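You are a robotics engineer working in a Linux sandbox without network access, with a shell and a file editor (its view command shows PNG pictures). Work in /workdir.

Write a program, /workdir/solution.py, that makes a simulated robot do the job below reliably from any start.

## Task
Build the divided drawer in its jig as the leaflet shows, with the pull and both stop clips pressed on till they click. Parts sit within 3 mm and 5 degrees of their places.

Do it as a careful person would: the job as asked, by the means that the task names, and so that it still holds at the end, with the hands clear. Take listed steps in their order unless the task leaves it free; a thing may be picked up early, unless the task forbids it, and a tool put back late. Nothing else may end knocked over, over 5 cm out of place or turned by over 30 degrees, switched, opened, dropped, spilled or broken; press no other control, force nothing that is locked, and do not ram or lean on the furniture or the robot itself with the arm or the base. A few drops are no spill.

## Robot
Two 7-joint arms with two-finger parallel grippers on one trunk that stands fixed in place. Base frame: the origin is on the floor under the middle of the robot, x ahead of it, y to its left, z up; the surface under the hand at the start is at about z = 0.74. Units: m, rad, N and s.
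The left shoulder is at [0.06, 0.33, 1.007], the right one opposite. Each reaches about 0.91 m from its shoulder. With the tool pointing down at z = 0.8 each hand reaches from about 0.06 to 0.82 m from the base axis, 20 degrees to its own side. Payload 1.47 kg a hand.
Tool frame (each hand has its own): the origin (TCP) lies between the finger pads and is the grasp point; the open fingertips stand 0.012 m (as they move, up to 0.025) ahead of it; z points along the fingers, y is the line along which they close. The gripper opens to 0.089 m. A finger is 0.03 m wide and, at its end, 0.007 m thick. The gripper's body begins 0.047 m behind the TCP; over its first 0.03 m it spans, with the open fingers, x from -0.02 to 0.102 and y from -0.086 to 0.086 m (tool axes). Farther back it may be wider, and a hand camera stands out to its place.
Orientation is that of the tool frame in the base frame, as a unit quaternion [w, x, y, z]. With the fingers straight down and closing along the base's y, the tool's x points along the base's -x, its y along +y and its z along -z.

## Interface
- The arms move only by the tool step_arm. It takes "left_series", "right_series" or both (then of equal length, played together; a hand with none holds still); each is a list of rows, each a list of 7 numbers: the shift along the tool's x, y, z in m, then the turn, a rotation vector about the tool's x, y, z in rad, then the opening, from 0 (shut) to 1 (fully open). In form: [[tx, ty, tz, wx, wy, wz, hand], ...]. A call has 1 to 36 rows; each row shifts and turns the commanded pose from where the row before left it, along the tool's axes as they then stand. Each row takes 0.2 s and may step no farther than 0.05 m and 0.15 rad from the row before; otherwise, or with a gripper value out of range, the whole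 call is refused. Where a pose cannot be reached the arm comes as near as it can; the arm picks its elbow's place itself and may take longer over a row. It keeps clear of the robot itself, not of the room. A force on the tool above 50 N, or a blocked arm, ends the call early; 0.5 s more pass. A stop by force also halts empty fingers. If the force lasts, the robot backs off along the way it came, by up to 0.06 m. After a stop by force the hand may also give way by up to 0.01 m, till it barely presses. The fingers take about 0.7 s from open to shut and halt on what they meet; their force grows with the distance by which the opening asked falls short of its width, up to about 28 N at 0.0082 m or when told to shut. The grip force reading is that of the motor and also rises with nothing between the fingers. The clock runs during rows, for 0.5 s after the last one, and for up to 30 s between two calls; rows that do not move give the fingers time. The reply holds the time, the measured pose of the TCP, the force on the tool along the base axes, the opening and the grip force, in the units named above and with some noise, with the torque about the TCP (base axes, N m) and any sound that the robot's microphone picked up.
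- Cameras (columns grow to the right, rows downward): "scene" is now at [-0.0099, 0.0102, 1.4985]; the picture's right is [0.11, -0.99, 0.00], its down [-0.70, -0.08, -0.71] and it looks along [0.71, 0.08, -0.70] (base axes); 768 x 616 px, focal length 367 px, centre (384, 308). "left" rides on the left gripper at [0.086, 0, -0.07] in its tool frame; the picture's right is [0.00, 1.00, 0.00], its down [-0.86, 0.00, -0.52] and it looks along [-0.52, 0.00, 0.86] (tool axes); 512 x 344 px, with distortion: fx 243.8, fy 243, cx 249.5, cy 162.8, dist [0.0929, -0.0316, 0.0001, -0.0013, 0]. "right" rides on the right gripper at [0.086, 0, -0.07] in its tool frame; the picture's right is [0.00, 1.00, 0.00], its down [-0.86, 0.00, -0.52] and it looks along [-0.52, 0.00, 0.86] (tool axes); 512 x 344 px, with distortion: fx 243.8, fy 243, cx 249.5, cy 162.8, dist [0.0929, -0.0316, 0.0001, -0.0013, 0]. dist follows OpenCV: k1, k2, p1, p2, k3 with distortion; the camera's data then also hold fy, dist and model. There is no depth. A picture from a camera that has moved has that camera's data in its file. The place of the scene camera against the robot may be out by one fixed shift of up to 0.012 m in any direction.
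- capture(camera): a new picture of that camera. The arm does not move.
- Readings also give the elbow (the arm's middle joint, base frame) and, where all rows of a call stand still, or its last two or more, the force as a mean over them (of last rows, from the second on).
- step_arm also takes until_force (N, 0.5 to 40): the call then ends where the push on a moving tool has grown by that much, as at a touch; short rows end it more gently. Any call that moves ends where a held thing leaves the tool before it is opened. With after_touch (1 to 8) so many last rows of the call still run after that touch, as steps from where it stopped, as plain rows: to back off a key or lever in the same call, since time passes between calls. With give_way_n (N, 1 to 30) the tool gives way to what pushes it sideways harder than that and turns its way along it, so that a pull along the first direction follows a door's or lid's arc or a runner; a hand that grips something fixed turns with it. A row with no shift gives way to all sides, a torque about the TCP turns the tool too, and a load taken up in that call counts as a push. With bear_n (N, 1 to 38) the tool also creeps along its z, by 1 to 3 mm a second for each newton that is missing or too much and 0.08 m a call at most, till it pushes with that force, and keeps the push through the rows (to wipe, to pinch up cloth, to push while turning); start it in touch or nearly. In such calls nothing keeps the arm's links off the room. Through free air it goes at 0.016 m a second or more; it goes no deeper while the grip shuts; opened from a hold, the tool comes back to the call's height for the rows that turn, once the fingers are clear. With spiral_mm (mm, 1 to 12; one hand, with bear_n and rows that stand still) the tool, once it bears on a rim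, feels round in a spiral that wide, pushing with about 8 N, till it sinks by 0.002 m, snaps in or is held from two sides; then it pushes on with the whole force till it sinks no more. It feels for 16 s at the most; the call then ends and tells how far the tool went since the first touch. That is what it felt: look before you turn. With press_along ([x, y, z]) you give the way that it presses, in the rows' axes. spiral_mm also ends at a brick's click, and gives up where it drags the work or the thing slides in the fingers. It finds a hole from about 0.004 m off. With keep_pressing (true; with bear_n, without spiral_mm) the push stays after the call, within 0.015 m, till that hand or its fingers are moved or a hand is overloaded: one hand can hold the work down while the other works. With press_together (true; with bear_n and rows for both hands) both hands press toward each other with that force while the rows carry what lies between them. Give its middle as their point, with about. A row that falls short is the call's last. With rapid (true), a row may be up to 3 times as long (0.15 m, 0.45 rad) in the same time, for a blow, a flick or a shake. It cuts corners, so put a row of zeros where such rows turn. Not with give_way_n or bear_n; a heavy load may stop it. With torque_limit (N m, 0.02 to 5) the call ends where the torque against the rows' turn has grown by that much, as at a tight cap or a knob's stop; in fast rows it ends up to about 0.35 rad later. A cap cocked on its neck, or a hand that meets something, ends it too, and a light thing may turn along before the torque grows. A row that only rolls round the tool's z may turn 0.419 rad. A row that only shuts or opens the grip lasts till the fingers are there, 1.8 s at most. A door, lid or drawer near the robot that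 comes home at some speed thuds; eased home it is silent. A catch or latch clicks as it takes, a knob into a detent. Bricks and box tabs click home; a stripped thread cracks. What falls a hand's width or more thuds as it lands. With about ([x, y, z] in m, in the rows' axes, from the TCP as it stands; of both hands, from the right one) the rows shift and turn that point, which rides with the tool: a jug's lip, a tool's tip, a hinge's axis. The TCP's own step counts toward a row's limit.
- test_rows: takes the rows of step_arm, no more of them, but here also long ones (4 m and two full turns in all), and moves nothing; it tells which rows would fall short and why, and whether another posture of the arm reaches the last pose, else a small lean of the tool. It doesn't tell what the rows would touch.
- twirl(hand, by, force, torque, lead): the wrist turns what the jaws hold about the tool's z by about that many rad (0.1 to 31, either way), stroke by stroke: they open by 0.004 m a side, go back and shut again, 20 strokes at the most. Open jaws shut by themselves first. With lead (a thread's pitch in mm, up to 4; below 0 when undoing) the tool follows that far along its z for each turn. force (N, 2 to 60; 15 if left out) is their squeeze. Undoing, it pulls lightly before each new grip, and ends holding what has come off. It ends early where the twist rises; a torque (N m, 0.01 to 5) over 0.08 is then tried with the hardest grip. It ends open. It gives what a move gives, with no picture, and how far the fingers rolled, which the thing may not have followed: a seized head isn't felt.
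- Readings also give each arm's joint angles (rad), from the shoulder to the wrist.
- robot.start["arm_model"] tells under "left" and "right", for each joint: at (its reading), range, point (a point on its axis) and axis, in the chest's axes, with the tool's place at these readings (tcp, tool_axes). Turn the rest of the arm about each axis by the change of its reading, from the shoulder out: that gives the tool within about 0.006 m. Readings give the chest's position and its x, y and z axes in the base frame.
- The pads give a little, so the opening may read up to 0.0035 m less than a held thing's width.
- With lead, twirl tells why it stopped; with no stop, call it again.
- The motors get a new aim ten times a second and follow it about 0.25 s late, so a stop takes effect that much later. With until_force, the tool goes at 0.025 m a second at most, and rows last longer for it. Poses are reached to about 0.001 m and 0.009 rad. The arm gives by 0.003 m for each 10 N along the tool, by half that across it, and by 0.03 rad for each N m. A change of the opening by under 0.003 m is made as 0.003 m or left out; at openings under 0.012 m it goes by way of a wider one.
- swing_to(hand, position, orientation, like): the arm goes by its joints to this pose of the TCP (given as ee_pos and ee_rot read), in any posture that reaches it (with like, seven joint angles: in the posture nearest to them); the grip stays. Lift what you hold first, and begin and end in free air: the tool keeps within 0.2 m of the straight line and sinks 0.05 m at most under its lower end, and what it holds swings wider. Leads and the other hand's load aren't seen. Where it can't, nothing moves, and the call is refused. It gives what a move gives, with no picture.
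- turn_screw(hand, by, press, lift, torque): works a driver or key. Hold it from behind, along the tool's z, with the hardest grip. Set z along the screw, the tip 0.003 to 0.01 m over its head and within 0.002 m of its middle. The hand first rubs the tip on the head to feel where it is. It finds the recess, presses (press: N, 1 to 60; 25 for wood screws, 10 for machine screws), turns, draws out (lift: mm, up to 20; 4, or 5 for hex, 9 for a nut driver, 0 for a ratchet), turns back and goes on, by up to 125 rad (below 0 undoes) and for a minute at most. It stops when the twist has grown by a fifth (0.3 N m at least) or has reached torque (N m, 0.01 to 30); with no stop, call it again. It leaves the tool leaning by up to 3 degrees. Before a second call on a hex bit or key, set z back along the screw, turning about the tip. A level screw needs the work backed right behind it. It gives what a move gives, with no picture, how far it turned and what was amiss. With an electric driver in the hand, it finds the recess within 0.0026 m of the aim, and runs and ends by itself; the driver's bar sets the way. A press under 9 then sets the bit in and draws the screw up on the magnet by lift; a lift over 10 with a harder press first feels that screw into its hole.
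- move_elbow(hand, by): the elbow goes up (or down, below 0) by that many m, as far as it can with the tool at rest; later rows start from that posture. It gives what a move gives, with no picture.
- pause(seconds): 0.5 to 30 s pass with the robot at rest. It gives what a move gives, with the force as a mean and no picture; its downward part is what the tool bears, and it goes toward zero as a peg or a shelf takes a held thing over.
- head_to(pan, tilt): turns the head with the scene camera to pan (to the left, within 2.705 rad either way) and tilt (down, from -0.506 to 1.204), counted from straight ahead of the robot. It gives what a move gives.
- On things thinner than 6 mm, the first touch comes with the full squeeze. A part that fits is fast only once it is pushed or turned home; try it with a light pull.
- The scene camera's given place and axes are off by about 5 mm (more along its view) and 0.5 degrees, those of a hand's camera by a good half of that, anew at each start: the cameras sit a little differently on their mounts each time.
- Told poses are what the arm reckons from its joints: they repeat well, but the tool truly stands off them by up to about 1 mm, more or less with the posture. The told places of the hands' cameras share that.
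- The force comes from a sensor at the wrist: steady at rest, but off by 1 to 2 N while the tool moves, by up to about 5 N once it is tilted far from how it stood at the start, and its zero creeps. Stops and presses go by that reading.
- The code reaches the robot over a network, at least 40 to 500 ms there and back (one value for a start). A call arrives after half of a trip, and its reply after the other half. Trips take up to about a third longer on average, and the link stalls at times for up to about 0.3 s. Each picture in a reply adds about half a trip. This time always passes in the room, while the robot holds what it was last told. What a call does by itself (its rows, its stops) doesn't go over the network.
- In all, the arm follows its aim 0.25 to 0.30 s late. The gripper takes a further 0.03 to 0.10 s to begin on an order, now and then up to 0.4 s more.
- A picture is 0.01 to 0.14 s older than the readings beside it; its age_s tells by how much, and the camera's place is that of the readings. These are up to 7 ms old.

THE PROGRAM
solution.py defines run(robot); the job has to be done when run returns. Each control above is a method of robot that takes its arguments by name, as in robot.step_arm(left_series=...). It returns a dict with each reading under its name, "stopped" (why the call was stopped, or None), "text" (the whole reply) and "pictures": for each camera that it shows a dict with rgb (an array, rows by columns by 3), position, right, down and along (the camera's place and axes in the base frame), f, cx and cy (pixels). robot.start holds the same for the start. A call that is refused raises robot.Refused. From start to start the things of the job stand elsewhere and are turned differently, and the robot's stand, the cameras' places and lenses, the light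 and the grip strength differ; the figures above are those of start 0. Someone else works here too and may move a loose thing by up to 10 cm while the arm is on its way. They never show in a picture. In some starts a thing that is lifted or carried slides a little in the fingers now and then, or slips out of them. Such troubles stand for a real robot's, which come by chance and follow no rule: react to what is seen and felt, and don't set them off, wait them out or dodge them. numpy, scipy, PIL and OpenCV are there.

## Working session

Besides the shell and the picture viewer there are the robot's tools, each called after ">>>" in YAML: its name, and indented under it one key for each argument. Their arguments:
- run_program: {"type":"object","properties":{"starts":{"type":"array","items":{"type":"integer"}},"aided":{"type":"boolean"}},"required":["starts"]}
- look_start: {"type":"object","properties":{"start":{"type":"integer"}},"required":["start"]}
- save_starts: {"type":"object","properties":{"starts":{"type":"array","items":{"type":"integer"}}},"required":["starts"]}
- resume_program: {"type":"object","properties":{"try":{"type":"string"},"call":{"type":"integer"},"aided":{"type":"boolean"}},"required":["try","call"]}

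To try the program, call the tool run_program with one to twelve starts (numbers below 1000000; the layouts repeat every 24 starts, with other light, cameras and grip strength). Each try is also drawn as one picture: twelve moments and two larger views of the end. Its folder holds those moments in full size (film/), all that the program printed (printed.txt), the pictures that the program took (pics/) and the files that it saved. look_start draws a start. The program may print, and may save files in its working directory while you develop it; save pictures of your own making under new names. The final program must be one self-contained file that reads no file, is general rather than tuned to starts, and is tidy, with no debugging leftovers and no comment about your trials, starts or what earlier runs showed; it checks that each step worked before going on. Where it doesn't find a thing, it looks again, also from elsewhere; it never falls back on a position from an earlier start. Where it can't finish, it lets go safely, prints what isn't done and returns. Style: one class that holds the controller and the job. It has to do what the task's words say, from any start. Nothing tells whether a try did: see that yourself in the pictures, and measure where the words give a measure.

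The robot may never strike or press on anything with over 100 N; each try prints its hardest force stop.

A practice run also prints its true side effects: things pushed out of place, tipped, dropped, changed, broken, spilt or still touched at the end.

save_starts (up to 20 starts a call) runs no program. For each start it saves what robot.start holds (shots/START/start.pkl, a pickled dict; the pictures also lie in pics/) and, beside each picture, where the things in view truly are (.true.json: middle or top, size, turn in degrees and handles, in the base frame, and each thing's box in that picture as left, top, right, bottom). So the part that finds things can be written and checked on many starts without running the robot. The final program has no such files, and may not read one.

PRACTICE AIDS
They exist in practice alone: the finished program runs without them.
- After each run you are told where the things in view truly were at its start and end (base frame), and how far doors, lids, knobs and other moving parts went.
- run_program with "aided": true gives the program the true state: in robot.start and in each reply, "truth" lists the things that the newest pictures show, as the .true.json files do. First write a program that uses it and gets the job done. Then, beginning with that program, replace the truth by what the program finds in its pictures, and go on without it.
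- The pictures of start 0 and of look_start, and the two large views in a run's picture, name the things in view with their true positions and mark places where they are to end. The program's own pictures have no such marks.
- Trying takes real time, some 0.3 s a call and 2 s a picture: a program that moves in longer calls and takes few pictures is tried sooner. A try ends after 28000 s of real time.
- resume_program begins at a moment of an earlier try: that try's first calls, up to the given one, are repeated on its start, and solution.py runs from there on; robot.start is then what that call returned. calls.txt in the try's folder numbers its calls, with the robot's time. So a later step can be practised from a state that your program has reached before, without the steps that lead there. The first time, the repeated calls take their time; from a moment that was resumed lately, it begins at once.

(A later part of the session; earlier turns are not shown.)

```bash
cd /workdir && cat src/f_view.py src/g_fit.py
```

```text
    # ------------------------------------------------------------------ cameras

    @staticmethod
    def camera_pose(picture):
        pose = shift(*picture["position"])
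        pose[:3, :3] = Rotation.from_matrix(np.transpose([picture[key] for key in ("right", "down", "along")])).as_matrix()
        return pose

    def see(self, camera):
        self.now = self.robot.capture(camera=camera)
        return self.make_view(camera, self.now["pictures"][camera])

    def make_view(self, camera, picture):
        """A picture freed of distortion, with its camera's true pose and the pixels that no finger covers."""
        lens = np.array([[picture["f"], 0, picture["cx"]], [0, picture.get("fy", picture["f"]), picture["cy"]], [0, 0, 1]])
        rgb, distortion = np.asarray(picture["rgb"], np.float32), np.array(picture.get("dist", np.zeros(5)), float)
        maps = cv2.initUndistortRectifyMap(lens, distortion, None, lens, rgb.shape[1::-1], cv2.CV_32FC1)
        free = cv2.remap(np.ones(rgb.shape[:2], np.uint8), *maps, cv2.INTER_NEAREST)
        view = Record(camera=camera, pose=self.camera_pose(picture) @ self.mounts[camera], lens=lens, maps={},
                      image=np.clip(cv2.remap(rgb, *maps, cv2.INTER_CUBIC, borderMode=cv2.BORDER_REPLICATE), 0, 255))
        if camera in HANDS:
            view.tool, view.opening = self.tool(camera), self.width(camera)
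            free[self.cover(view, view.tool, self.finger_boxes(view.opening)) > 0] = 0
        view.free = cv2.erode(free, np.ones((5, 5), np.uint8), borderValue=0, borderType=cv2.BORDER_CONSTANT) > 0
        view.tints = self.tints(view)
        return view

    def tints(self, view):
        """For each colour, how likely each pixel is to have it. The bare bench sets the white balance."""
        red, green, blue = np.log(cv2.GaussianBlur(view.image, (0, 0), 0.8) + 4).transpose(2, 0, 1)
        tones = np.dstack([red - green, blue - green, np.maximum(np.maximum(red, green), blue)])
        places = np.c_[self.bare[:, :2], np.full(len(self.bare), BENCH + MM)][self.bare[:, 2] > 0.02]
        places = places[self.pick(view.free, self.project(view, places)[0])]
        places = places[~self.hidden(view.pose[:3, 3], places, self.things())]
        if len(places) > 40 or view.camera not in self.balance:
            samples = self.pick(tones, self.project(view, places)[0]) if len(places) else tones[view.free]
            self.balance[view.camera] = np.median(samples, axis=0)
        view.tones = tones = tones - self.balance[view.camera]
        odds = {}
        for colour, (*middle, angle, along, across, bright) in COLOURS.items():
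            axes = np.float32(turn("z", angle)[:3, :3] / [along, across, bright])
            odds[colour] = (1 + (((tones - np.float32(middle)) @ axes) ** 2).sum(2) / 8) ** -5.5 / (along * across * bright)
        odds["bench"] *= 3
        total = sum(odds.values()) + 0.05
        return {colour: np.float32(value / total) for colour, value in odds.items()}

    @staticmethod
    def project(view, points):
        """Pixels and depths of points."""
        local = (points - view.pose[:3, 3]) @ (view.pose[:3, :3] @ view.lens.T)
        return local[..., :2] / np.maximum(local[..., 2:], 0.005), local[..., 2]

    @staticmethod
    def cast(view, pixels, height):
        """The points at a height that pixels show."""
        rays = np.c_[pixels, np.ones(len(pixels))] @ inv(view.lens).T @ view.pose[:3, :3].T
        return view.pose[:3, 3] + rays * (height - view.pose[2, 3]) / np.minimum(rays[:, 2:], -1e-3)

    @staticmethod
    def pick(image, pixels):
        """An image's values at the nearest pixels; those outside get the values of its border."""
        columns, rows = (np.clip(pixels[..., k] + 0.5, 0, image.shape[1 - k] - 1).astype(int) for k in (0, 1))
        return image[rows, columns]

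    def cover(self, view, pose, boxes):
        """The pixels that boxes cover."""
        mask = np.zeros(view.image.shape[:2], np.uint8)
        for box in boxes:
            pixels, depths = self.project(view, carry(pose, np.array(list(itertools.product(*box.reshape(3, 2))))))
            if depths.max() > 0.02:
                cv2.fillConvexPoly(mask, cv2.convexHull(np.round(pixels * 4).astype(np.int32)), 1, shift=2)
        return mask

    def hidden(self, eye, points, things):
        """Which of the points are hidden from an eye by one of the things."""
        hidden = np.zeros(len(points), bool)
        for thing in (thing for thing in things if thing.kind not in ("trunk", "bench")):
            shape, inward = self.shapes[thing.kind], inv(thing.pose)
            start = carry(inward, eye[None])[0]
            rays = carry(inward, points) - start + 1e-12
            rows = np.arange(len(points))
            for cells in (np.c_[shape.middle - shape.size / 2, shape.middle + shape.size / 2].reshape(1, 6), shape.cells):
                ends = (cells.reshape(-1, 3, 2) - start[:, None]) / rays[rows, None, :, None]
                enter, leave = ends.min(3).max(2), ends.max(3).min(2)
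                rows = rows[((enter < leave) & (leave > 0) & (enter < 1 - 0.0006 / norm(rays[rows], axis=1)[:, None])).any(1)]
            hidden[rows] = True
        return hidden

    def viewpoints(self, hand, target, distance, count, things):
        """Tool poses from which a hand's camera sees a point, as unlike each other as may be."""
        found = []
        for lean, facing in itertools.product((5, 20, 35, 50), range(0, 360, 30)):
            tool = turn("z", facing) @ turn("y", -lean) @ turn("x", 180)
            camera = tool @ self.cameras[hand]
            tool[:3, 3] = target - distance * camera[:3, 2] - camera[:3, 3]
            joints = self.solve(hand, tool)
            top = self.overhead(hand, tool, self.hand_skin(FULL_OPENING))
            if (joints is not None and joints[3] < 2.7 and self.solve(hand, top, joints) is not None
                    and all(self.is_clear(hand, joints, pose, self.hand_skin(FULL_OPENING), things, 0.025)
                            for pose in (tool, top))
                    and not self.hidden(target - distance * camera[:3, 2], target[None], things)[0]):
                found.append(Record(tool=tool, joints=joints, along=camera[:3, 2], cost=lean / 400 + abs(joints[6]) / 50))
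        chosen = []
        while found and len(chosen) < count:
            chosen.append(max(found, key=lambda spot: -spot.cost + min(
                [0.7] + [norm(spot.along - other.along) for other in chosen])))
            found = [spot for spot in found if norm(spot.along - chosen[-1].along) > 0.15]
        return sorted(chosen, key=lambda spot: spot.joints[6])

    # ------------------------------------------------------------------ fitting shapes to pictures

    def trace(self, view, edges, spacing):
        """Points along edges, about `spacing` pixels apart in a view, and the edges' directions there."""
        lengths = norm(edges[:, 1] - edges[:, 0], axis=1)
        counts = np.ceil(np.clip(lengths / 0.0007, 1, 200)).astype(int)
        owner = np.repeat(np.arange(len(edges)), counts)
        shares = (np.arange(len(owner)) - (np.cumsum(counts) - counts)[owner] + 0.5) / counts[owner]
        steps = ((edges[:, 1] - edges[:, 0]) / counts[:, None])[owner]
        points = edges[owner, 0] + steps * (shares * counts[owner])[:, None]
        pixels, depths = self.project(view, points)
        sizes = norm(self.project(view, points + steps)[0] - pixels, axis=1)
        inner = (0.5 - np.abs(shares - 0.5)) * counts[owner] * sizes > 1
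        shown = inner & (depths > 0.03) & (np.abs(pixels / view.image.shape[1::-1] - 0.5) < 0.49).all(1)
        weights = shown * np.minimum(sizes / spacing * np.clip(60 / (sizes * counts[owner] + 1), 1, 4) ** 0.5, 1)
        chosen = np.diff(np.floor(np.cumsum(weights)), prepend=0) > 0
        return points[chosen], unit(steps[chosen])

    def outline(self, view, thing, others=(), spacing=4.0):
        """The points of a thing's edges that a view shows. Where they are its rim, it lies to their left."""
        eye = view.pose[:3, 3]
        points, along = self.trace(view, carry(thing.pose, self.shapes[thing.kind].edges), spacing)
        facing = ~self.hidden(eye, points, [thing])
        points, along = points[facing], along[facing]
        shown = self.pick(view.free, self.project(view, points)[0]) & ~self.hidden(eye, points, others)
        points, along = points[shown], along[shown]
        across = unit(np.cross(along, points - eye)) * 0.004 * norm(points - eye, axis=1, keepdims=True)
        left, right = self.hidden(eye, eye + 9 * (np.vstack([points + across, points - across]) - eye), [thing]).reshape(2, -1)
        return Record(view=view, points=points, along=np.where(left[:, None], along, -along), rim=left != right,
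                      missing=np.sum(~shown))

    def measure(self, view, points, along, reach):
        """For points on edges: how far (pixels) the picture's nearest clear edge lies to their left, how clear
        it is, and by how many pixels a shift of the point would take it to the left."""
        pixels, depths = self.project(view, points)
        ahead = unit(self.project(view, points + along * 1e-4)[0] - pixels)
        left = np.c_[ahead[:, 1], -ahead[:, 0]]
        steps = np.arange(-reach - 1, reach + 1.1, 0.5)
        grid = (pixels[:, None] + steps[:, None] * left[:, None]).astype(np.float32)
        colours = np.mean([cv2.remap(view.image, grid + np.float32(k * ahead[:, None]), None, cv2.INTER_CUBIC)
                           for k in (-1, 0, 1)], axis=0)
        slopes = norm(colours[:, 2:] - colours[:, :-2], axis=2)
        clarity = slopes[:, 1:-1] / (colours.mean((1, 2))[:, None] + 60) * 25
        peaks = (slopes[:, 1:-1] >= slopes[:, 2:]) & (slopes[:, 1:-1] > slopes[:, :-2])
        best = np.argmax(peaks * clarity / (1 + 0.5 * clarity) * np.exp(-(steps[2:-2] / reach) ** 2), axis=1)
        rows = np.arange(len(points))
        before, peak, after = (slopes[rows, best + k] for k in range(3))
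        misses = steps[best + 2] + np.clip(0.25 * (after - before) / (2 * peak - before - after + 1e-6), -0.25, 0.25)
        gains = np.c_[left, -(left * pixels).sum(1)] @ view.lens @ view.pose[:3, :3].T / depths[:, None]
        return misses, (peaks * clarity ** 2 / (1 + clarity ** 2))[rows, best], gains

    def align(self, outlines, frame, doubt, reaches=(3, 2, 1.5), play=0.0):
        """The motion that lays outlines on their pictures' edges, and the share of their points that then lie on one.

        `doubt` is how far they may be off along and about the frame's axes; each camera may be off by `play`.
        """
        outlines = [outline for outline in outlines if len(outline.points)]
        if not outlines:
            return np.eye(4), 0.0
        scale = np.r_[doubt, np.full(3 * len(outlines), play + 1e-7)]
        state = np.zeros(len(scale))
        for reach in reaches:
            motion, shifts = nudges(frame, state[None, :6])[0], state[6:].reshape(-1, 3)
            blocks = []
            for k, outline in enumerate(outlines):
                points = carry(motion, outline.points) + shifts[k]
                misses, clarity, gains = self.measure(outline.view, points, outline.along @ motion[:3, :3].T, reach)
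                slopes = np.zeros((len(points), len(outlines) + 2, 3))
                slopes[:, 0], slopes[:, 1] = gains @ frame[:3, :3], np.cross(points - frame[:3, 3], gains) @ frame[:3, :3]
                slopes[:, k + 2] = gains
                blocks.append(np.c_[misses, clarity, slopes.reshape(len(points), -1) * scale])
            table = np.vstack(blocks)
            misses, clarity, slopes = table[:, 0], table[:, 1], table[:, 2:]
            step = np.zeros(len(scale))
            for width in (reach, reach / 2, reach / 3, reach / 3):
                weights = clarity / (1 + ((misses - slopes @ step) / width) ** 2) ** 2
                step = np.linalg.solve(slopes.T * weights @ slopes + np.eye(len(scale)),
                                       slopes.T @ (weights * misses) - state / scale)
            state += step * scale
        return nudges(frame, state[None, :6])[0], np.mean(clarity * (np.abs(misses - slopes @ step) < 0.8))

    def cues(self, view, colour, blur):
        """Maps, blurred by so many pixels, of the edges' doubled direction, and of a colour's slope and presence."""
        if "edges" not in view.maps:
            smooth = cv2.GaussianBlur(view.image, (0, 0), 0.7)
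            dx, dy = cv2.Scharr(smooth, -1, 1, 0) / 32, cv2.Scharr(smooth, -1, 0, 1) / 32
            doubled = (dx * dx - dy * dy + 2j * dx * dy).sum(2)
            slope, normal = np.sqrt(np.abs(doubled)), np.exp(0.5j * np.angle(doubled))
            rows, columns = np.indices(slope.shape)
            sides = [cv2.remap(slope, np.float32(columns + k * normal.real), np.float32(rows + k * normal.imag),
                               cv2.INTER_LINEAR) for k in (-1, 1)]
            clarity = slope / (smooth.mean(2) + 60) * 40
            edges = normal ** 2 * (slope >= np.maximum(*sides)) * view.free * clarity ** 2 / (1 + clarity ** 2)
            view.maps["edges"] = np.float32(np.dstack([edges.real, edges.imag]))
        if (colour, blur) not in view.maps:
            edges = cv2.GaussianBlur(view.maps["edges"], (0, 0), blur) * 2.5 * blur
            tint = cv2.GaussianBlur(view.tints[colour], (0, 0), blur)
            slopes = np.dstack(np.gradient(tint)[::-1]) * 2.5 * blur
            maps = np.dstack([edges / np.maximum(norm(edges, axis=2, keepdims=True), 1), slopes, tint])
            view.maps[colour, blur] = cv2.copyMakeBorder(maps[1:-1, 1:-1], 1, 1, 1, 1, cv2.BORDER_CONSTANT)
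        return view.maps[colour, blur]

    def likeness(self, outlines, colour, motions, blur):
        """How well the outlines of a thing of some colour match their pictures after each of these motions."""
        total, count = np.zeros(len(motions)), 0
        for outline in outlines:
            view = outline.view
            count += np.sum(outline.rim) + 0.3 * outline.missing + 3
            pixels, ahead = (self.project(view, carry(motions, points))[0]
                             for points in (outline.points, outline.points + outline.along * 1e-4))
            dx, dy = np.moveaxis(unit(ahead - pixels), 2, 0)
            cosine, sine, right, down, tint = np.moveaxis(self.pick(self.cues(view, colour, blur), pixels), 2, 0)
            total += (cosine * (dy * dy - dx * dx) - 2 * sine * dx * dy
                      + np.where(outline.rim, right * dy - down * dx + np.minimum(tint, 0.4), -0.25)).sum(1)
        return total / count

    def climb(self, guess, outlines, colour, doubt, blur, rounds):
        """Improves the `motion` by which a guess moves its outlines, in its `frame`, by random steps."""
        pixel = min(norm(outline.view.pose[:3, 3] - guess.frame[:3, 3]) / outline.view.lens[0, 0] for outline in outlines)
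        finest = np.minimum(0.4 * blur * pixel / np.repeat([1, guess.size], 3), doubt)
        for _ in range(rounds):
            sizes = finest * (1.5 * doubt / finest) ** (self.chance.random((100, 6)) ** 2)
            steps = self.chance.normal(size=(100, 6)) * sizes * (self.chance.random((100, 6)) < 0.5)
            steps[0] = 0
            trials = guess.motion + steps
            scores = (self.likeness(outlines, colour, nudges(guess.frame, trials), blur)
                      - 0.01 * ((trials / doubt) ** 2).sum(1))
            guess.motion, guess.score = trials[np.argmax(scores)], scores.max()

    def locate(self, part, seeds, views, doubt, others, frame=None, blurs=(3, 1.5)):
        """Guesses at a part's pose that start from seeds and match the views, the best first.

        `doubt` is how far a seed may be off, in the given frame or else in a level one at the part's middle.
        """
        shape, guesses = self.shapes[part.kind], []
        for seed in seeds:
            level = shift(*carry(seed, shape.middle[None])[0]) @ turn("z", heading(seed))
            guesses.append(Record(kind=part.kind, pose=seed, seed=seed, frame=level if frame is None else frame,
                                  motion=np.zeros(6), size=shape.size.max() / 2))
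        for blur in blurs:
            for guess in guesses:
                outlines = [self.outline(view, guess, others if len(guesses) < 12 else (), 2 * blur) for view in views]
                undo = guess.seed @ inv(guess.pose)
                for outline in outlines:
                    outline.points, outline.along = carry(undo, outline.points), outline.along @ undo[:3, :3].T
                self.climb(guess, outlines, part.colour, doubt, blur, 3 if len(guesses) > 11 else 12)
                guess.pose = nudges(guess.frame, guess.motion[None])[0] @ guess.seed
            guesses = sorted(guesses, key=lambda guess: -guess.score)[:max(4, len(guesses) // 4)]
        for guess in guesses:
            outlines = [self.outline(view, guess, others, 2) for view in views]
            guess.pose = self.align(outlines, guess.frame, doubt, (2, 1.5), MM)[0] @ guess.pose
            guess.outlines = [self.outline(view, guess, others, 2) for view in views]
            guess.score = self.likeness(guess.outlines, part.colour, np.eye(4)[None], 1.5)[0]
        return sorted(guesses, key=lambda guess: -guess.score)
```

```bash
cd /workdir && cat src/h_survey.py src/i_find.py
```

```text
    # ------------------------------------------------------------------ getting to know the bench

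    def finger_outlines(self, hand, views, motion):
        """The fingers' outlines in views, all in the tool's frame, after a motion of the fingers."""
        outlines = []
        for view in views:
            own = Record(pose=inv(view.tool) @ view.pose, lens=view.lens, image=view.image, tints=view.tints, free=True, maps={})
            edges = np.array(FINGER_EDGES[int(view.opening > 0.055):]) * MM + [0, view.opening / 2, self.fingertip(view.opening)]
            points, along = self.trace(own, carry(motion, np.vstack([edges, edges[:, ::-1] * [1, -1, 1]])), 2)
            outlines.append(Record(view=own, points=points, along=along, rim=np.ones(len(points), bool), missing=0))
        return outlines

    def calibrate(self, hand, views):
        """Finds how a hand's camera truly sits, from where it sees the fingers at several openings."""
        guess, doubt = Record(frame=np.eye(4), motion=np.zeros(6), size=0.05), spread(3, 3, 3, 0.2, 0.2, 0.2)
        outlines = self.finger_outlines(hand, views, np.eye(4))
        for blur in (4, 2):
            self.climb(guess, outlines, "finger", doubt, blur, 15)
        motion = nudges(guess.frame, guess.motion[None])[0]
        correction, share = self.align(self.finger_outlines(hand, views, motion), guess.frame, doubt)
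        camera = inv(views[0].tool) @ views[0].pose
        change = inv(camera) @ inv(correction @ motion) @ camera
        self.mounts[hand] = self.mounts[hand] @ change
        for view in views:
            view.pose = view.pose @ change
        return share

    def patches(self, view, mask, height, things=()):
        """The patches of a mask that none of the things covers: their places at a height over the bench, and areas."""
        mask = np.uint8(mask & view.free)
        for thing in things:
            if thing.kind not in ("bench", "trunk"):
                mask[cv2.dilate(self.cover(view, thing.pose, self.shapes[thing.kind].cells), np.ones((3, 3))) > 0] = 0
        count, labels, stats, middles = cv2.connectedComponentsWithStats(cv2.morphologyEx(mask, cv2.MORPH_OPEN, np.ones((3, 3))))
        found = []
        for label in range(1, count):
            place, right, down = self.cast(view, middles[label] + [[0, 0], [1, 0], [0, 1]], BENCH + height)
            found.append(Record(place=place, area=stats[label, cv2.CC_STAT_AREA] * norm(np.cross(right - place, down - place)),
                                points=self.cast(view, np.argwhere(labels == label)[:, ::-1], BENCH + height)))
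        return found

    def spot_felt(self, view):
        """The pose of the jig, from the felt of the drawer's bottom that lies in it, or None."""
        felt = Record(kind="felt", colour="felt")
        for patch in self.patches(view, view.tints["felt"] > 0.5, 0.0137):
            if 0.6 < patch.area / np.prod(self.shapes["felt"].size[:2]) < 1.3:
                narrow = np.linalg.eigh(np.cov(patch.points[:, :2].T))[1][:, 0]
                seed = shift(*patch.place[:2], BENCH) @ turn("z", np.degrees(np.arctan(narrow[1] / narrow[0])))
                guess = self.locate(felt, [seed], [view], spread(10, 10, 0, 0, 0, 4), ())[0]
                if guess.score > 0.8:
                    return guess.pose
        return None

    def spot_leaflet(self, views, near=None):
        """The pose of the leaflet, which leans back somewhere behind the jig, or None."""
        seeds = [near] if near is not None else [
            self.jig.pose @ shift(x, y) @ turn("z", yaw - 90) @ turn("x", -29)
            for x in (0.14, 0.19, 0.24, 0.29) for y in np.arange(-0.3, 0.31, 0.05) for yaw in (-12, 12)]
        guess = self.locate(Record(kind="sheet", colour="white"), seeds, views, spread(25, 25, 0, 0, 0, 10),
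                            [thing for thing in self.things() if thing.kind != "leaflet"], blurs=(6, 3, 1.5))[0]
        return guess.pose if guess.score > 0.45 else None

    def measure_felt(self, views):
        """The pose of the jig from close views. The felt's rim shows best in hue alone."""
        felt = self.locate(Record(kind="felt", colour="felt"), [self.jig.pose], views, spread(15, 15, 0, 0, 0, 1), (),
                           blurs=(10, 5, 2))[0]
        if felt.score < 0.8:
            raise Setback("the drawer's bottom is not where the head saw it")
        hues = [Record(**{**vars(view), "image": 128 + 600 * view.tones[..., [0, 0, 0]]}) for view in views]
        outlines = [self.outline(view, felt, (), 2) for view in hues]
        return self.align(outlines, felt.pose, spread(3, 3, 0, 0, 0, 0.5), (4, 4, 3), MM)[0] @ felt.pose

    def spot_panels(self, views):
        """Finds the panels, which stand in racks on both sides of the jig. Long ones are sought first."""
        for part in sorted((part for part in self.parts if part.kind in PANELS), key=lambda part: -self.shapes[part.kind].size[0]):
            guesses = []
            for side, group in views.items():
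                taken = [(inv(self.jig.pose) @ thing.pose)[1, 3] for thing in self.things() if thing.kind == "rack"]
                seeds = [self.jig.pose @ shift(0, y, 0.004) for y in side * np.arange(0.2, 0.5, 0.008)
                         if all(abs(y - other) > 0.028 for other in taken)]
                guesses += self.locate(part, seeds, group, spread(15, 4, 0, 0, 0, 1), self.things())[:1]
                guesses[-1].views = group
            best = max(guesses, key=lambda guess: guess.score)
            best = self.locate(part, [best.pose, best.pose @ turn("z", 180)], best.views, spread(5, 1, 0, 0, 0, 0.5),
                               self.things(), blurs=(1.5,))[0]
            if best.score > 0.4:
                part.pose = best.pose
                self.add_fixture("rack", best.pose)

    def map_bench(self, view):
        """Lists places on the bench's top, each with its distance from the rim, a dark line square to the jig."""
        xs, ys = np.arange(-0.6, 0.47, 0.005), np.arange(-1, 1, 0.005)
        grid = carry(self.jig.pose, np.stack(np.meshgrid(xs, ys, 0, indexing="ij"), -1)[:, :, 0])
        brightness = self.pick(view.tones[..., 2], self.project(view, grid)[0])
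        along = np.percentile(brightness[:, np.abs(ys) < 0.6], 70, axis=1)
        across = np.percentile(brightness[np.abs(xs - 0.1) < 0.3], 70, axis=0)
        front = max([xs[0], *xs[(along < -0.12) & (xs < -0.13)]])
        rim = ys[across < ndimage.median_filter(across, 41) - 0.1]
        right, left = max([ys[0], *rim[rim < -0.5]]), min([ys[-1], *rim[rim > 0.5]])
        room = np.minimum.outer(np.minimum(xs - front, xs[-1] - xs), np.minimum(ys - right, left - ys)) - 0.005
        table = np.dstack([grid[..., :2], room])[::2, ::2].reshape(-1, 3)
        self.bare = table[table[:, 2] > 0]

    def correct_head(self, view):
        """Finds how the head's camera truly sits, from the things whose places the hands have measured."""
        felt = next(thing for thing in self.fixtures if thing.kind == "felt")
        moved = self.locate(Record(kind="felt", colour="felt"), [felt.pose], [view], spread(12, 12, 12, 0, 0, 0.3), (),
                            blurs=(6, 3, 1.5))[0].pose @ inv(felt.pose)
        known = [thing for thing in self.things() if thing is felt or thing.kind in PANELS + ("bin",)]
        for reaches in ((3, 2), (1.5, 1.5)):
            change = inv(view.pose) @ inv(moved) @ view.pose
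            self.mounts["scene"], view.pose = self.mounts["scene"] @ change, view.pose @ change
            outlines = [self.outline(view, thing, self.things(), 3) for thing in known]
            moved = self.align(outlines, self.jig.pose, spread(3, 3, 6, 0.4, 0.4, 0.4), reaches)[0]


    # ------------------------------------------------------------------ finding parts

    def glance(self):
        """A picture of the whole bench, with both arms out of the way."""
        for hand in HANDS:
            self.park(hand)
        view = self.see("scene")
        view.things = [Record(kind=thing.kind, pose=thing.pose, itself=thing) for thing in self.things()]
        return view

    def inspect(self, target, distance, count, hands=HANDS):
        """Pictures of a point from several sides, taken by the hand that has most choice."""
        things = self.things() + [Record(kind="bench", pose=shift(z=BENCH + 0.05))]
        spots = {hand: self.viewpoints(hand, target, distance, count, things) for hand in hands}
        hand = max(hands, key=lambda hand: len(spots[hand]) - norm(self.arms[hand].shoulder - target))
        views = []
        for spot in spots[hand]:
            with suppress(Setback):
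                self.travel(hand, spot.tool, spot.joints, FULL_OPENING)
                views.append(self.see(hand))
        return views

    def is_on_bench(self, place):
        return norm(self.bare[self.bare[:, 2] > 0.012, :2] - place[:2], axis=1).min() < 0.009

    @staticmethod
    def looks_like(part, view):
        """The pixels that have a part's colour. The pull mirrors the room, so it is only a bit duller than the bench."""
        if part.kind != "pull":
            return view.tints[part.colour] > 0.5
        tones = np.dstack([3 * (view.tones[..., 1] - view.tones[..., 0]), view.tones[..., 2]])
        cooler, brighter = (tone - cv2.medianBlur(np.uint8(np.clip(100 * tone + 128.5, 0, 255)), 61) / 100 + 1.28
                            for tone in tones.transpose(2, 0, 1))
        return (brighter < -0.11) & (cooler > 0.04) | (cooler > 0.33)

    def leads(self, part, views, heights=(0,)):
        """Places over the bench at which the views show something like a loose part, the likeliest first."""
        shape, found = self.shapes[part.kind], []
        alike = [thing for thing in self.things()
                 if part.kind == "pull" or thing.kind == "leaflet" or getattr(thing, "colour", None) == part.colour]
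        usual = 0.4 * (np.prod(shape.size) / shape.size).sum()
        for view in views:
            for patch, height in itertools.product(self.patches(view, self.looks_like(part, view), shape.middle[2], alike), heights):
                place = self.cast(view, self.project(view, patch.place[None])[0], patch.place[2] + height)[0]
                if self.is_on_bench(place):
                    found.append(Record(view=view, place=place, fit=min(patch.area / usual, usual / patch.area)))
        for lead in found:
            near = [(other.view, other.fit / (1 + (norm(other.place - lead.place) / 0.02) ** 2)) for other in found]
            lead.merit = lead.fit - lead.place[2] + BENCH + sum(
                max([0] + [fit for seen_in, fit in near if seen_in is view]) for view in views)
        chosen = []
        for lead in sorted(found, key=lambda lead: -lead.merit):
            if lead.merit > 0.3 and all(norm(lead.place - other) > 0.03 for other in chosen):
                chosen.append(lead.place)
        return chosen

    def unexplained(self, view, colour):
        """A view without the edges of the known things, and without the colour of those that have the same."""
        things, edges = self.things(), np.zeros(view.free.shape, np.uint8)
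        tint = view.tints[colour].copy()
        for thing in (thing for thing in things if thing.kind not in ("bench", "trunk")):
            for pixel in self.project(view, self.outline(view, thing, things, 2).points)[0]:
                cv2.circle(edges, np.round(pixel).astype(int).tolist(), 2, 1, -1)
            if thing.kind == "leaflet" or getattr(thing, "colour", None) == colour:
                tint[cv2.dilate(self.cover(view, thing.pose, self.shapes[thing.kind].cells), np.ones((3, 3))) > 0] = 0
        self.cues(view, colour, 3)
        return Record(**{**vars(view), "tints": {colour: tint}, "maps": {"edges": view.maps["edges"] * (1 - edges[..., None])}})

    def lowered(self, kind, pose, things):
        """The pose at which a part that comes down from above first touches something."""
        pose = shift(z=BENCH + 0.09 - carry(pose, self.shapes[kind].skin)[:, 2].min()) @ pose
        for _ in range(12):
            pose = shift(z=-self.clearance(kind, pose, things)) @ pose
        return pose

    def oddness(self, guess, things):
        """How unlikely it is that a part lies so: in mid air, or sunk into other things."""
        points = carry(guess.pose, self.box_skin(self.shapes[guess.kind].cells, 0.005))
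        return (30 * max(self.gaps(points, things).min() - 0.003, 0)
                + 2 * np.mean(self.gaps(points + [0, 0, 0.003], things, MM) == 0))

    def tumbled(self, part, place):
        """Poses in which a part may have come to rest near a place. A falling panel keeps its heading, more or less."""
        shape, things, poses = self.shapes[part.kind], self.things(), []
        for _ in range(300):
            x, y, yaw, pitch, roll = self.chance.normal(size=5)
            if part.kind in PANELS:
                roll = 90 * self.chance.integers(-2, 2) + 30 * roll * self.chance.integers(2)
                spin = turn("z", heading(part.seen) + 15 * yaw) @ turn("y", 8 * pitch * self.chance.integers(2)) @ turn("x", roll)
                pose = shift(*place + 0.03 * np.array([x, y, 0])) @ spin @ shift(*-shape.middle)
                poses.append(self.lowered(part.kind, pose, things))
            else:
                spin = twist(Rotation.random(random_state=self.chance).as_rotvec())
                poses.append(shift(*place) @ spin @ shift(*-shape.middle))
        return poses

    def identify(self, part, place, views):
        """The best guess at the pose of a part near a place: as it stood, as it belongs, flat on the bench, or anyhow."""
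        things, shape = self.things(), self.shapes[part.kind]
        if part.kind not in PANELS:
            leads = self.leads(part, views, (0, 0.02, 0.04, 0.06))
            place = next((lead for lead in leads if norm(lead - place) < (0.02 if part.kind == "pull" else 0.1)), place)
        known = [pose for pose in (part.stood, self.jig.pose @ part.place) if pose is not None]
        flat = [self.resting(part.kind, place, yaw, *rest) for rest in RESTS.get(part.kind, ()) for yaw in range(0, 360, 20)]
        guesses = [self.locate(part, seeds, views, spread(8, 8, 0, 0, 0, 10), things, blurs=(6, 3, 1.5))[0]
                   for seeds in (known, flat) if seeds]
        for guess in guesses:
            guess.score += 0.15 - self.oddness(guess, things)
        fresh = [self.unexplained(view, part.colour) for view in views]
        free = self.locate(part, self.tumbled(part, place), fresh, spread(15, 15, 15, 20, 20, 20), things, blurs=(8, 5, 3, 1.5))
        flips = [shift(*shape.middle) @ turn(axis, 180) @ shift(*-shape.middle) for axis in ("x" if part.kind in PANELS else "xyz")]
        seeds = [guess.pose @ flip for guess in guesses + free[:2] for flip in [np.eye(4)] + flips]
        for guess in self.locate(part, seeds, views, spread(3, 3, 3, 4, 4, 4), things):
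            guess.score -= self.oddness(guess, things)
            guesses.append(guess)
        return max(guesses, key=lambda guess: guess.score)

    def turn_pull(self, pose, views):
        """The pull's pose or its reverse: only two seams in its top tell the lip from the channel."""
        lines = np.zeros(2)
        for view, side, seam in itertools.product(views, (0, 1), PULL_SEAMS):
            grid = np.stack(np.meshgrid(np.arange(-20, 21.0), seam + np.array([-1.4, 0, 1.4]), 14), -1)[:, :, 0]
            pixels = self.project(view, carry(pose @ turn("z", 180 * side), grid * MM))[0]
            near, on, far = np.log(cv2.remap(view.image.mean(2), np.float32(pixels), None, cv2.INTER_CUBIC).clip(9))
            lines[side] += (np.abs(on - (near + far) / 2) * self.pick(view.free, pixels).all(0)).sum()
        return pose @ turn("z", 180 * np.argmax(lines))

    def places_to_look(self, part, views):
        """Where to look for a part: at what has its colour, where it was last seen, and then all over the bench."""
        last = self.middle(part, part.seen) * [1, 1, 0] + [0, 0, BENCH + 0.02]
        if part.kind in PANELS:
            yield from (last + step for step in np.array([(0, 0, 0), (0, 0.08, 0), (0, -0.08, 0), (0.1, 0, 0), (-0.1, 0, 0)]))
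            return
        yield from self.leads(part, views)[:2]
        yield last
        sweep = [self.jig.pose[:3, 3] + [x, y, 0] for x in (-0.1, 0.15) for y in np.arange(-0.6, 0.61, 0.2)]
        for target in sorted(sweep, key=lambda target: norm(target - last)):
            yield from self.leads(part, self.inspect(target, 0.3, 2), (0, 0.03, 0.06))[:1]

    def find(self, part, views):
        """Searches for a part till close pictures show how it lies."""
        tried = []
        for place in self.places_to_look(part, views):
            if all(norm(place - other) > 0.03 for other in tried):
                tried.append(place)
                close = self.inspect(place, 0.28 if part.kind in PANELS else 0.2, 3)
                guess = self.identify(part, place, close) if len(close) > 1 else None
                if guess and guess.score > MATCH + 0.15:
                    part.pose = self.turn_pull(guess.pose, close) if part.kind == "pull" and tilt(guess.pose) < 45 else guess.pose
                    return
        raise Setback(f"the {part.name} is nowhere to be seen")

    def forget(self, part):
        part.seen, part.stood, part.pose, part.done = part.pose, part.pose, None, False

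    def review(self):
        """Looks over the bench. Parts that are no longer where they were, or were lost from the hand, are sought."""
        before, self.overview = self.overview, self.glance()
        for thing in self.overview.things:
            if thing.itself in self.parts and any(other.pose is thing.pose for other in before.things):
                outline = self.outline(self.overview, thing, before.things + self.overview.things, 2)
                now, then = (self.likeness([Record(**{**vars(outline), "view": view, "missing": 0})], thing.itself.colour,
                                           np.eye(4)[None], 1.5)[0] for view in (self.overview, before))
                if len(outline.points) > 12 and then > 0.4 and now < 0.6 * then:
                    self.forget(thing.itself)
        for part in self.parts:
            if part.pose is None:
                self.find(part, [self.overview])

    def look_at(self, part, views):
        """Corrects the pose of a part that is about to be taken. It counts as lost if the newest view does not show it."""
        things = self.things(but=part)
        if len(views) == 1:
            upright = tilt(part.pose) < 0.01
            doubt = spread(4, 4, 0, 0, 0, 3) if upright else spread(4, 4, 0.5, 0.5, 0.5, 3)
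            part.pose = self.locate(part, [part.pose], views, doubt, things, blurs=(5, 3, 1.5))[0].pose
        outlines = [self.outline(view, part, things, 2) for view in views]
        frame = shift(*self.middle(part))
        part.pose = self.align(outlines, frame, spread(1, 1, 0, 0, 0, 1), (2, 1.5))[0] @ part.pose
        if self.likeness([self.outline(views[-1], part, things, 2)], part.colour, np.eye(4)[None], 2)[0] < MATCH - 0.15:
            self.forget(part)
            raise Setback(f"the {part.name} is not where it was")

    def held_pose(self, part):
        """How a part seems to sit in the fingers, given that it can only slide down and, if it shows well, swivel."""
        view = self.see(part.hand)
        pose = view.tool @ part.grip
        frame = shift(*view.tool[:3, 3]) @ turn("z", heading(view.tool @ turn("z", 90)) - 90)
        doubt = spread(0, 0, 7, 0, 0 if part.kind in ("side", "short divider", "long divider") else 3, 0)
        return inv(view.tool) @ self.locate(part, [pose], [view], doubt, (), frame, (6, 3, 1.5))[0].pose

    def look_at_held(self, part):
        """Takes account of a slide in the fingers since the last look."""
        seems = self.held_pose(part)
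        slide = seems @ inv(part.seems)
        if norm(slide[:3, 3]) > (0.005 if part.kind == "long divider" else 0.0018) or norm(rotation_vector(slide)) > 0.025:
            part.grip, part.seems = slide @ part.grip, seems

    def misplacement(self, part, pose):
        """How far a pose is from the part's place, as a share of what is allowed."""
        places = [self.jig.pose @ part.place @ turn("z", flip) for flip in ((0, 180) if part.kind in SYMMETRIC else (0,))]
        return min(max(norm(self.middle(part, pose) - self.middle(part, place)) / 0.003,
                       np.degrees(norm(rotation_vector(pose @ inv(place)))) / 5) for place in places)

    def is_seated(self, part, views):
        """Whether the views show a part in its place."""
        doubt = spread(2, 2, 2, 2, 2, 2) if len(views) > 1 else spread(2, 2, 0, 0, 0, 1)
        guess = self.locate(part, [self.jig.pose @ part.place], views, doubt, self.things(but=part))[0]
        return guess.score > MATCH - 0.15 and self.misplacement(part, guess.pose) < 1.3
```

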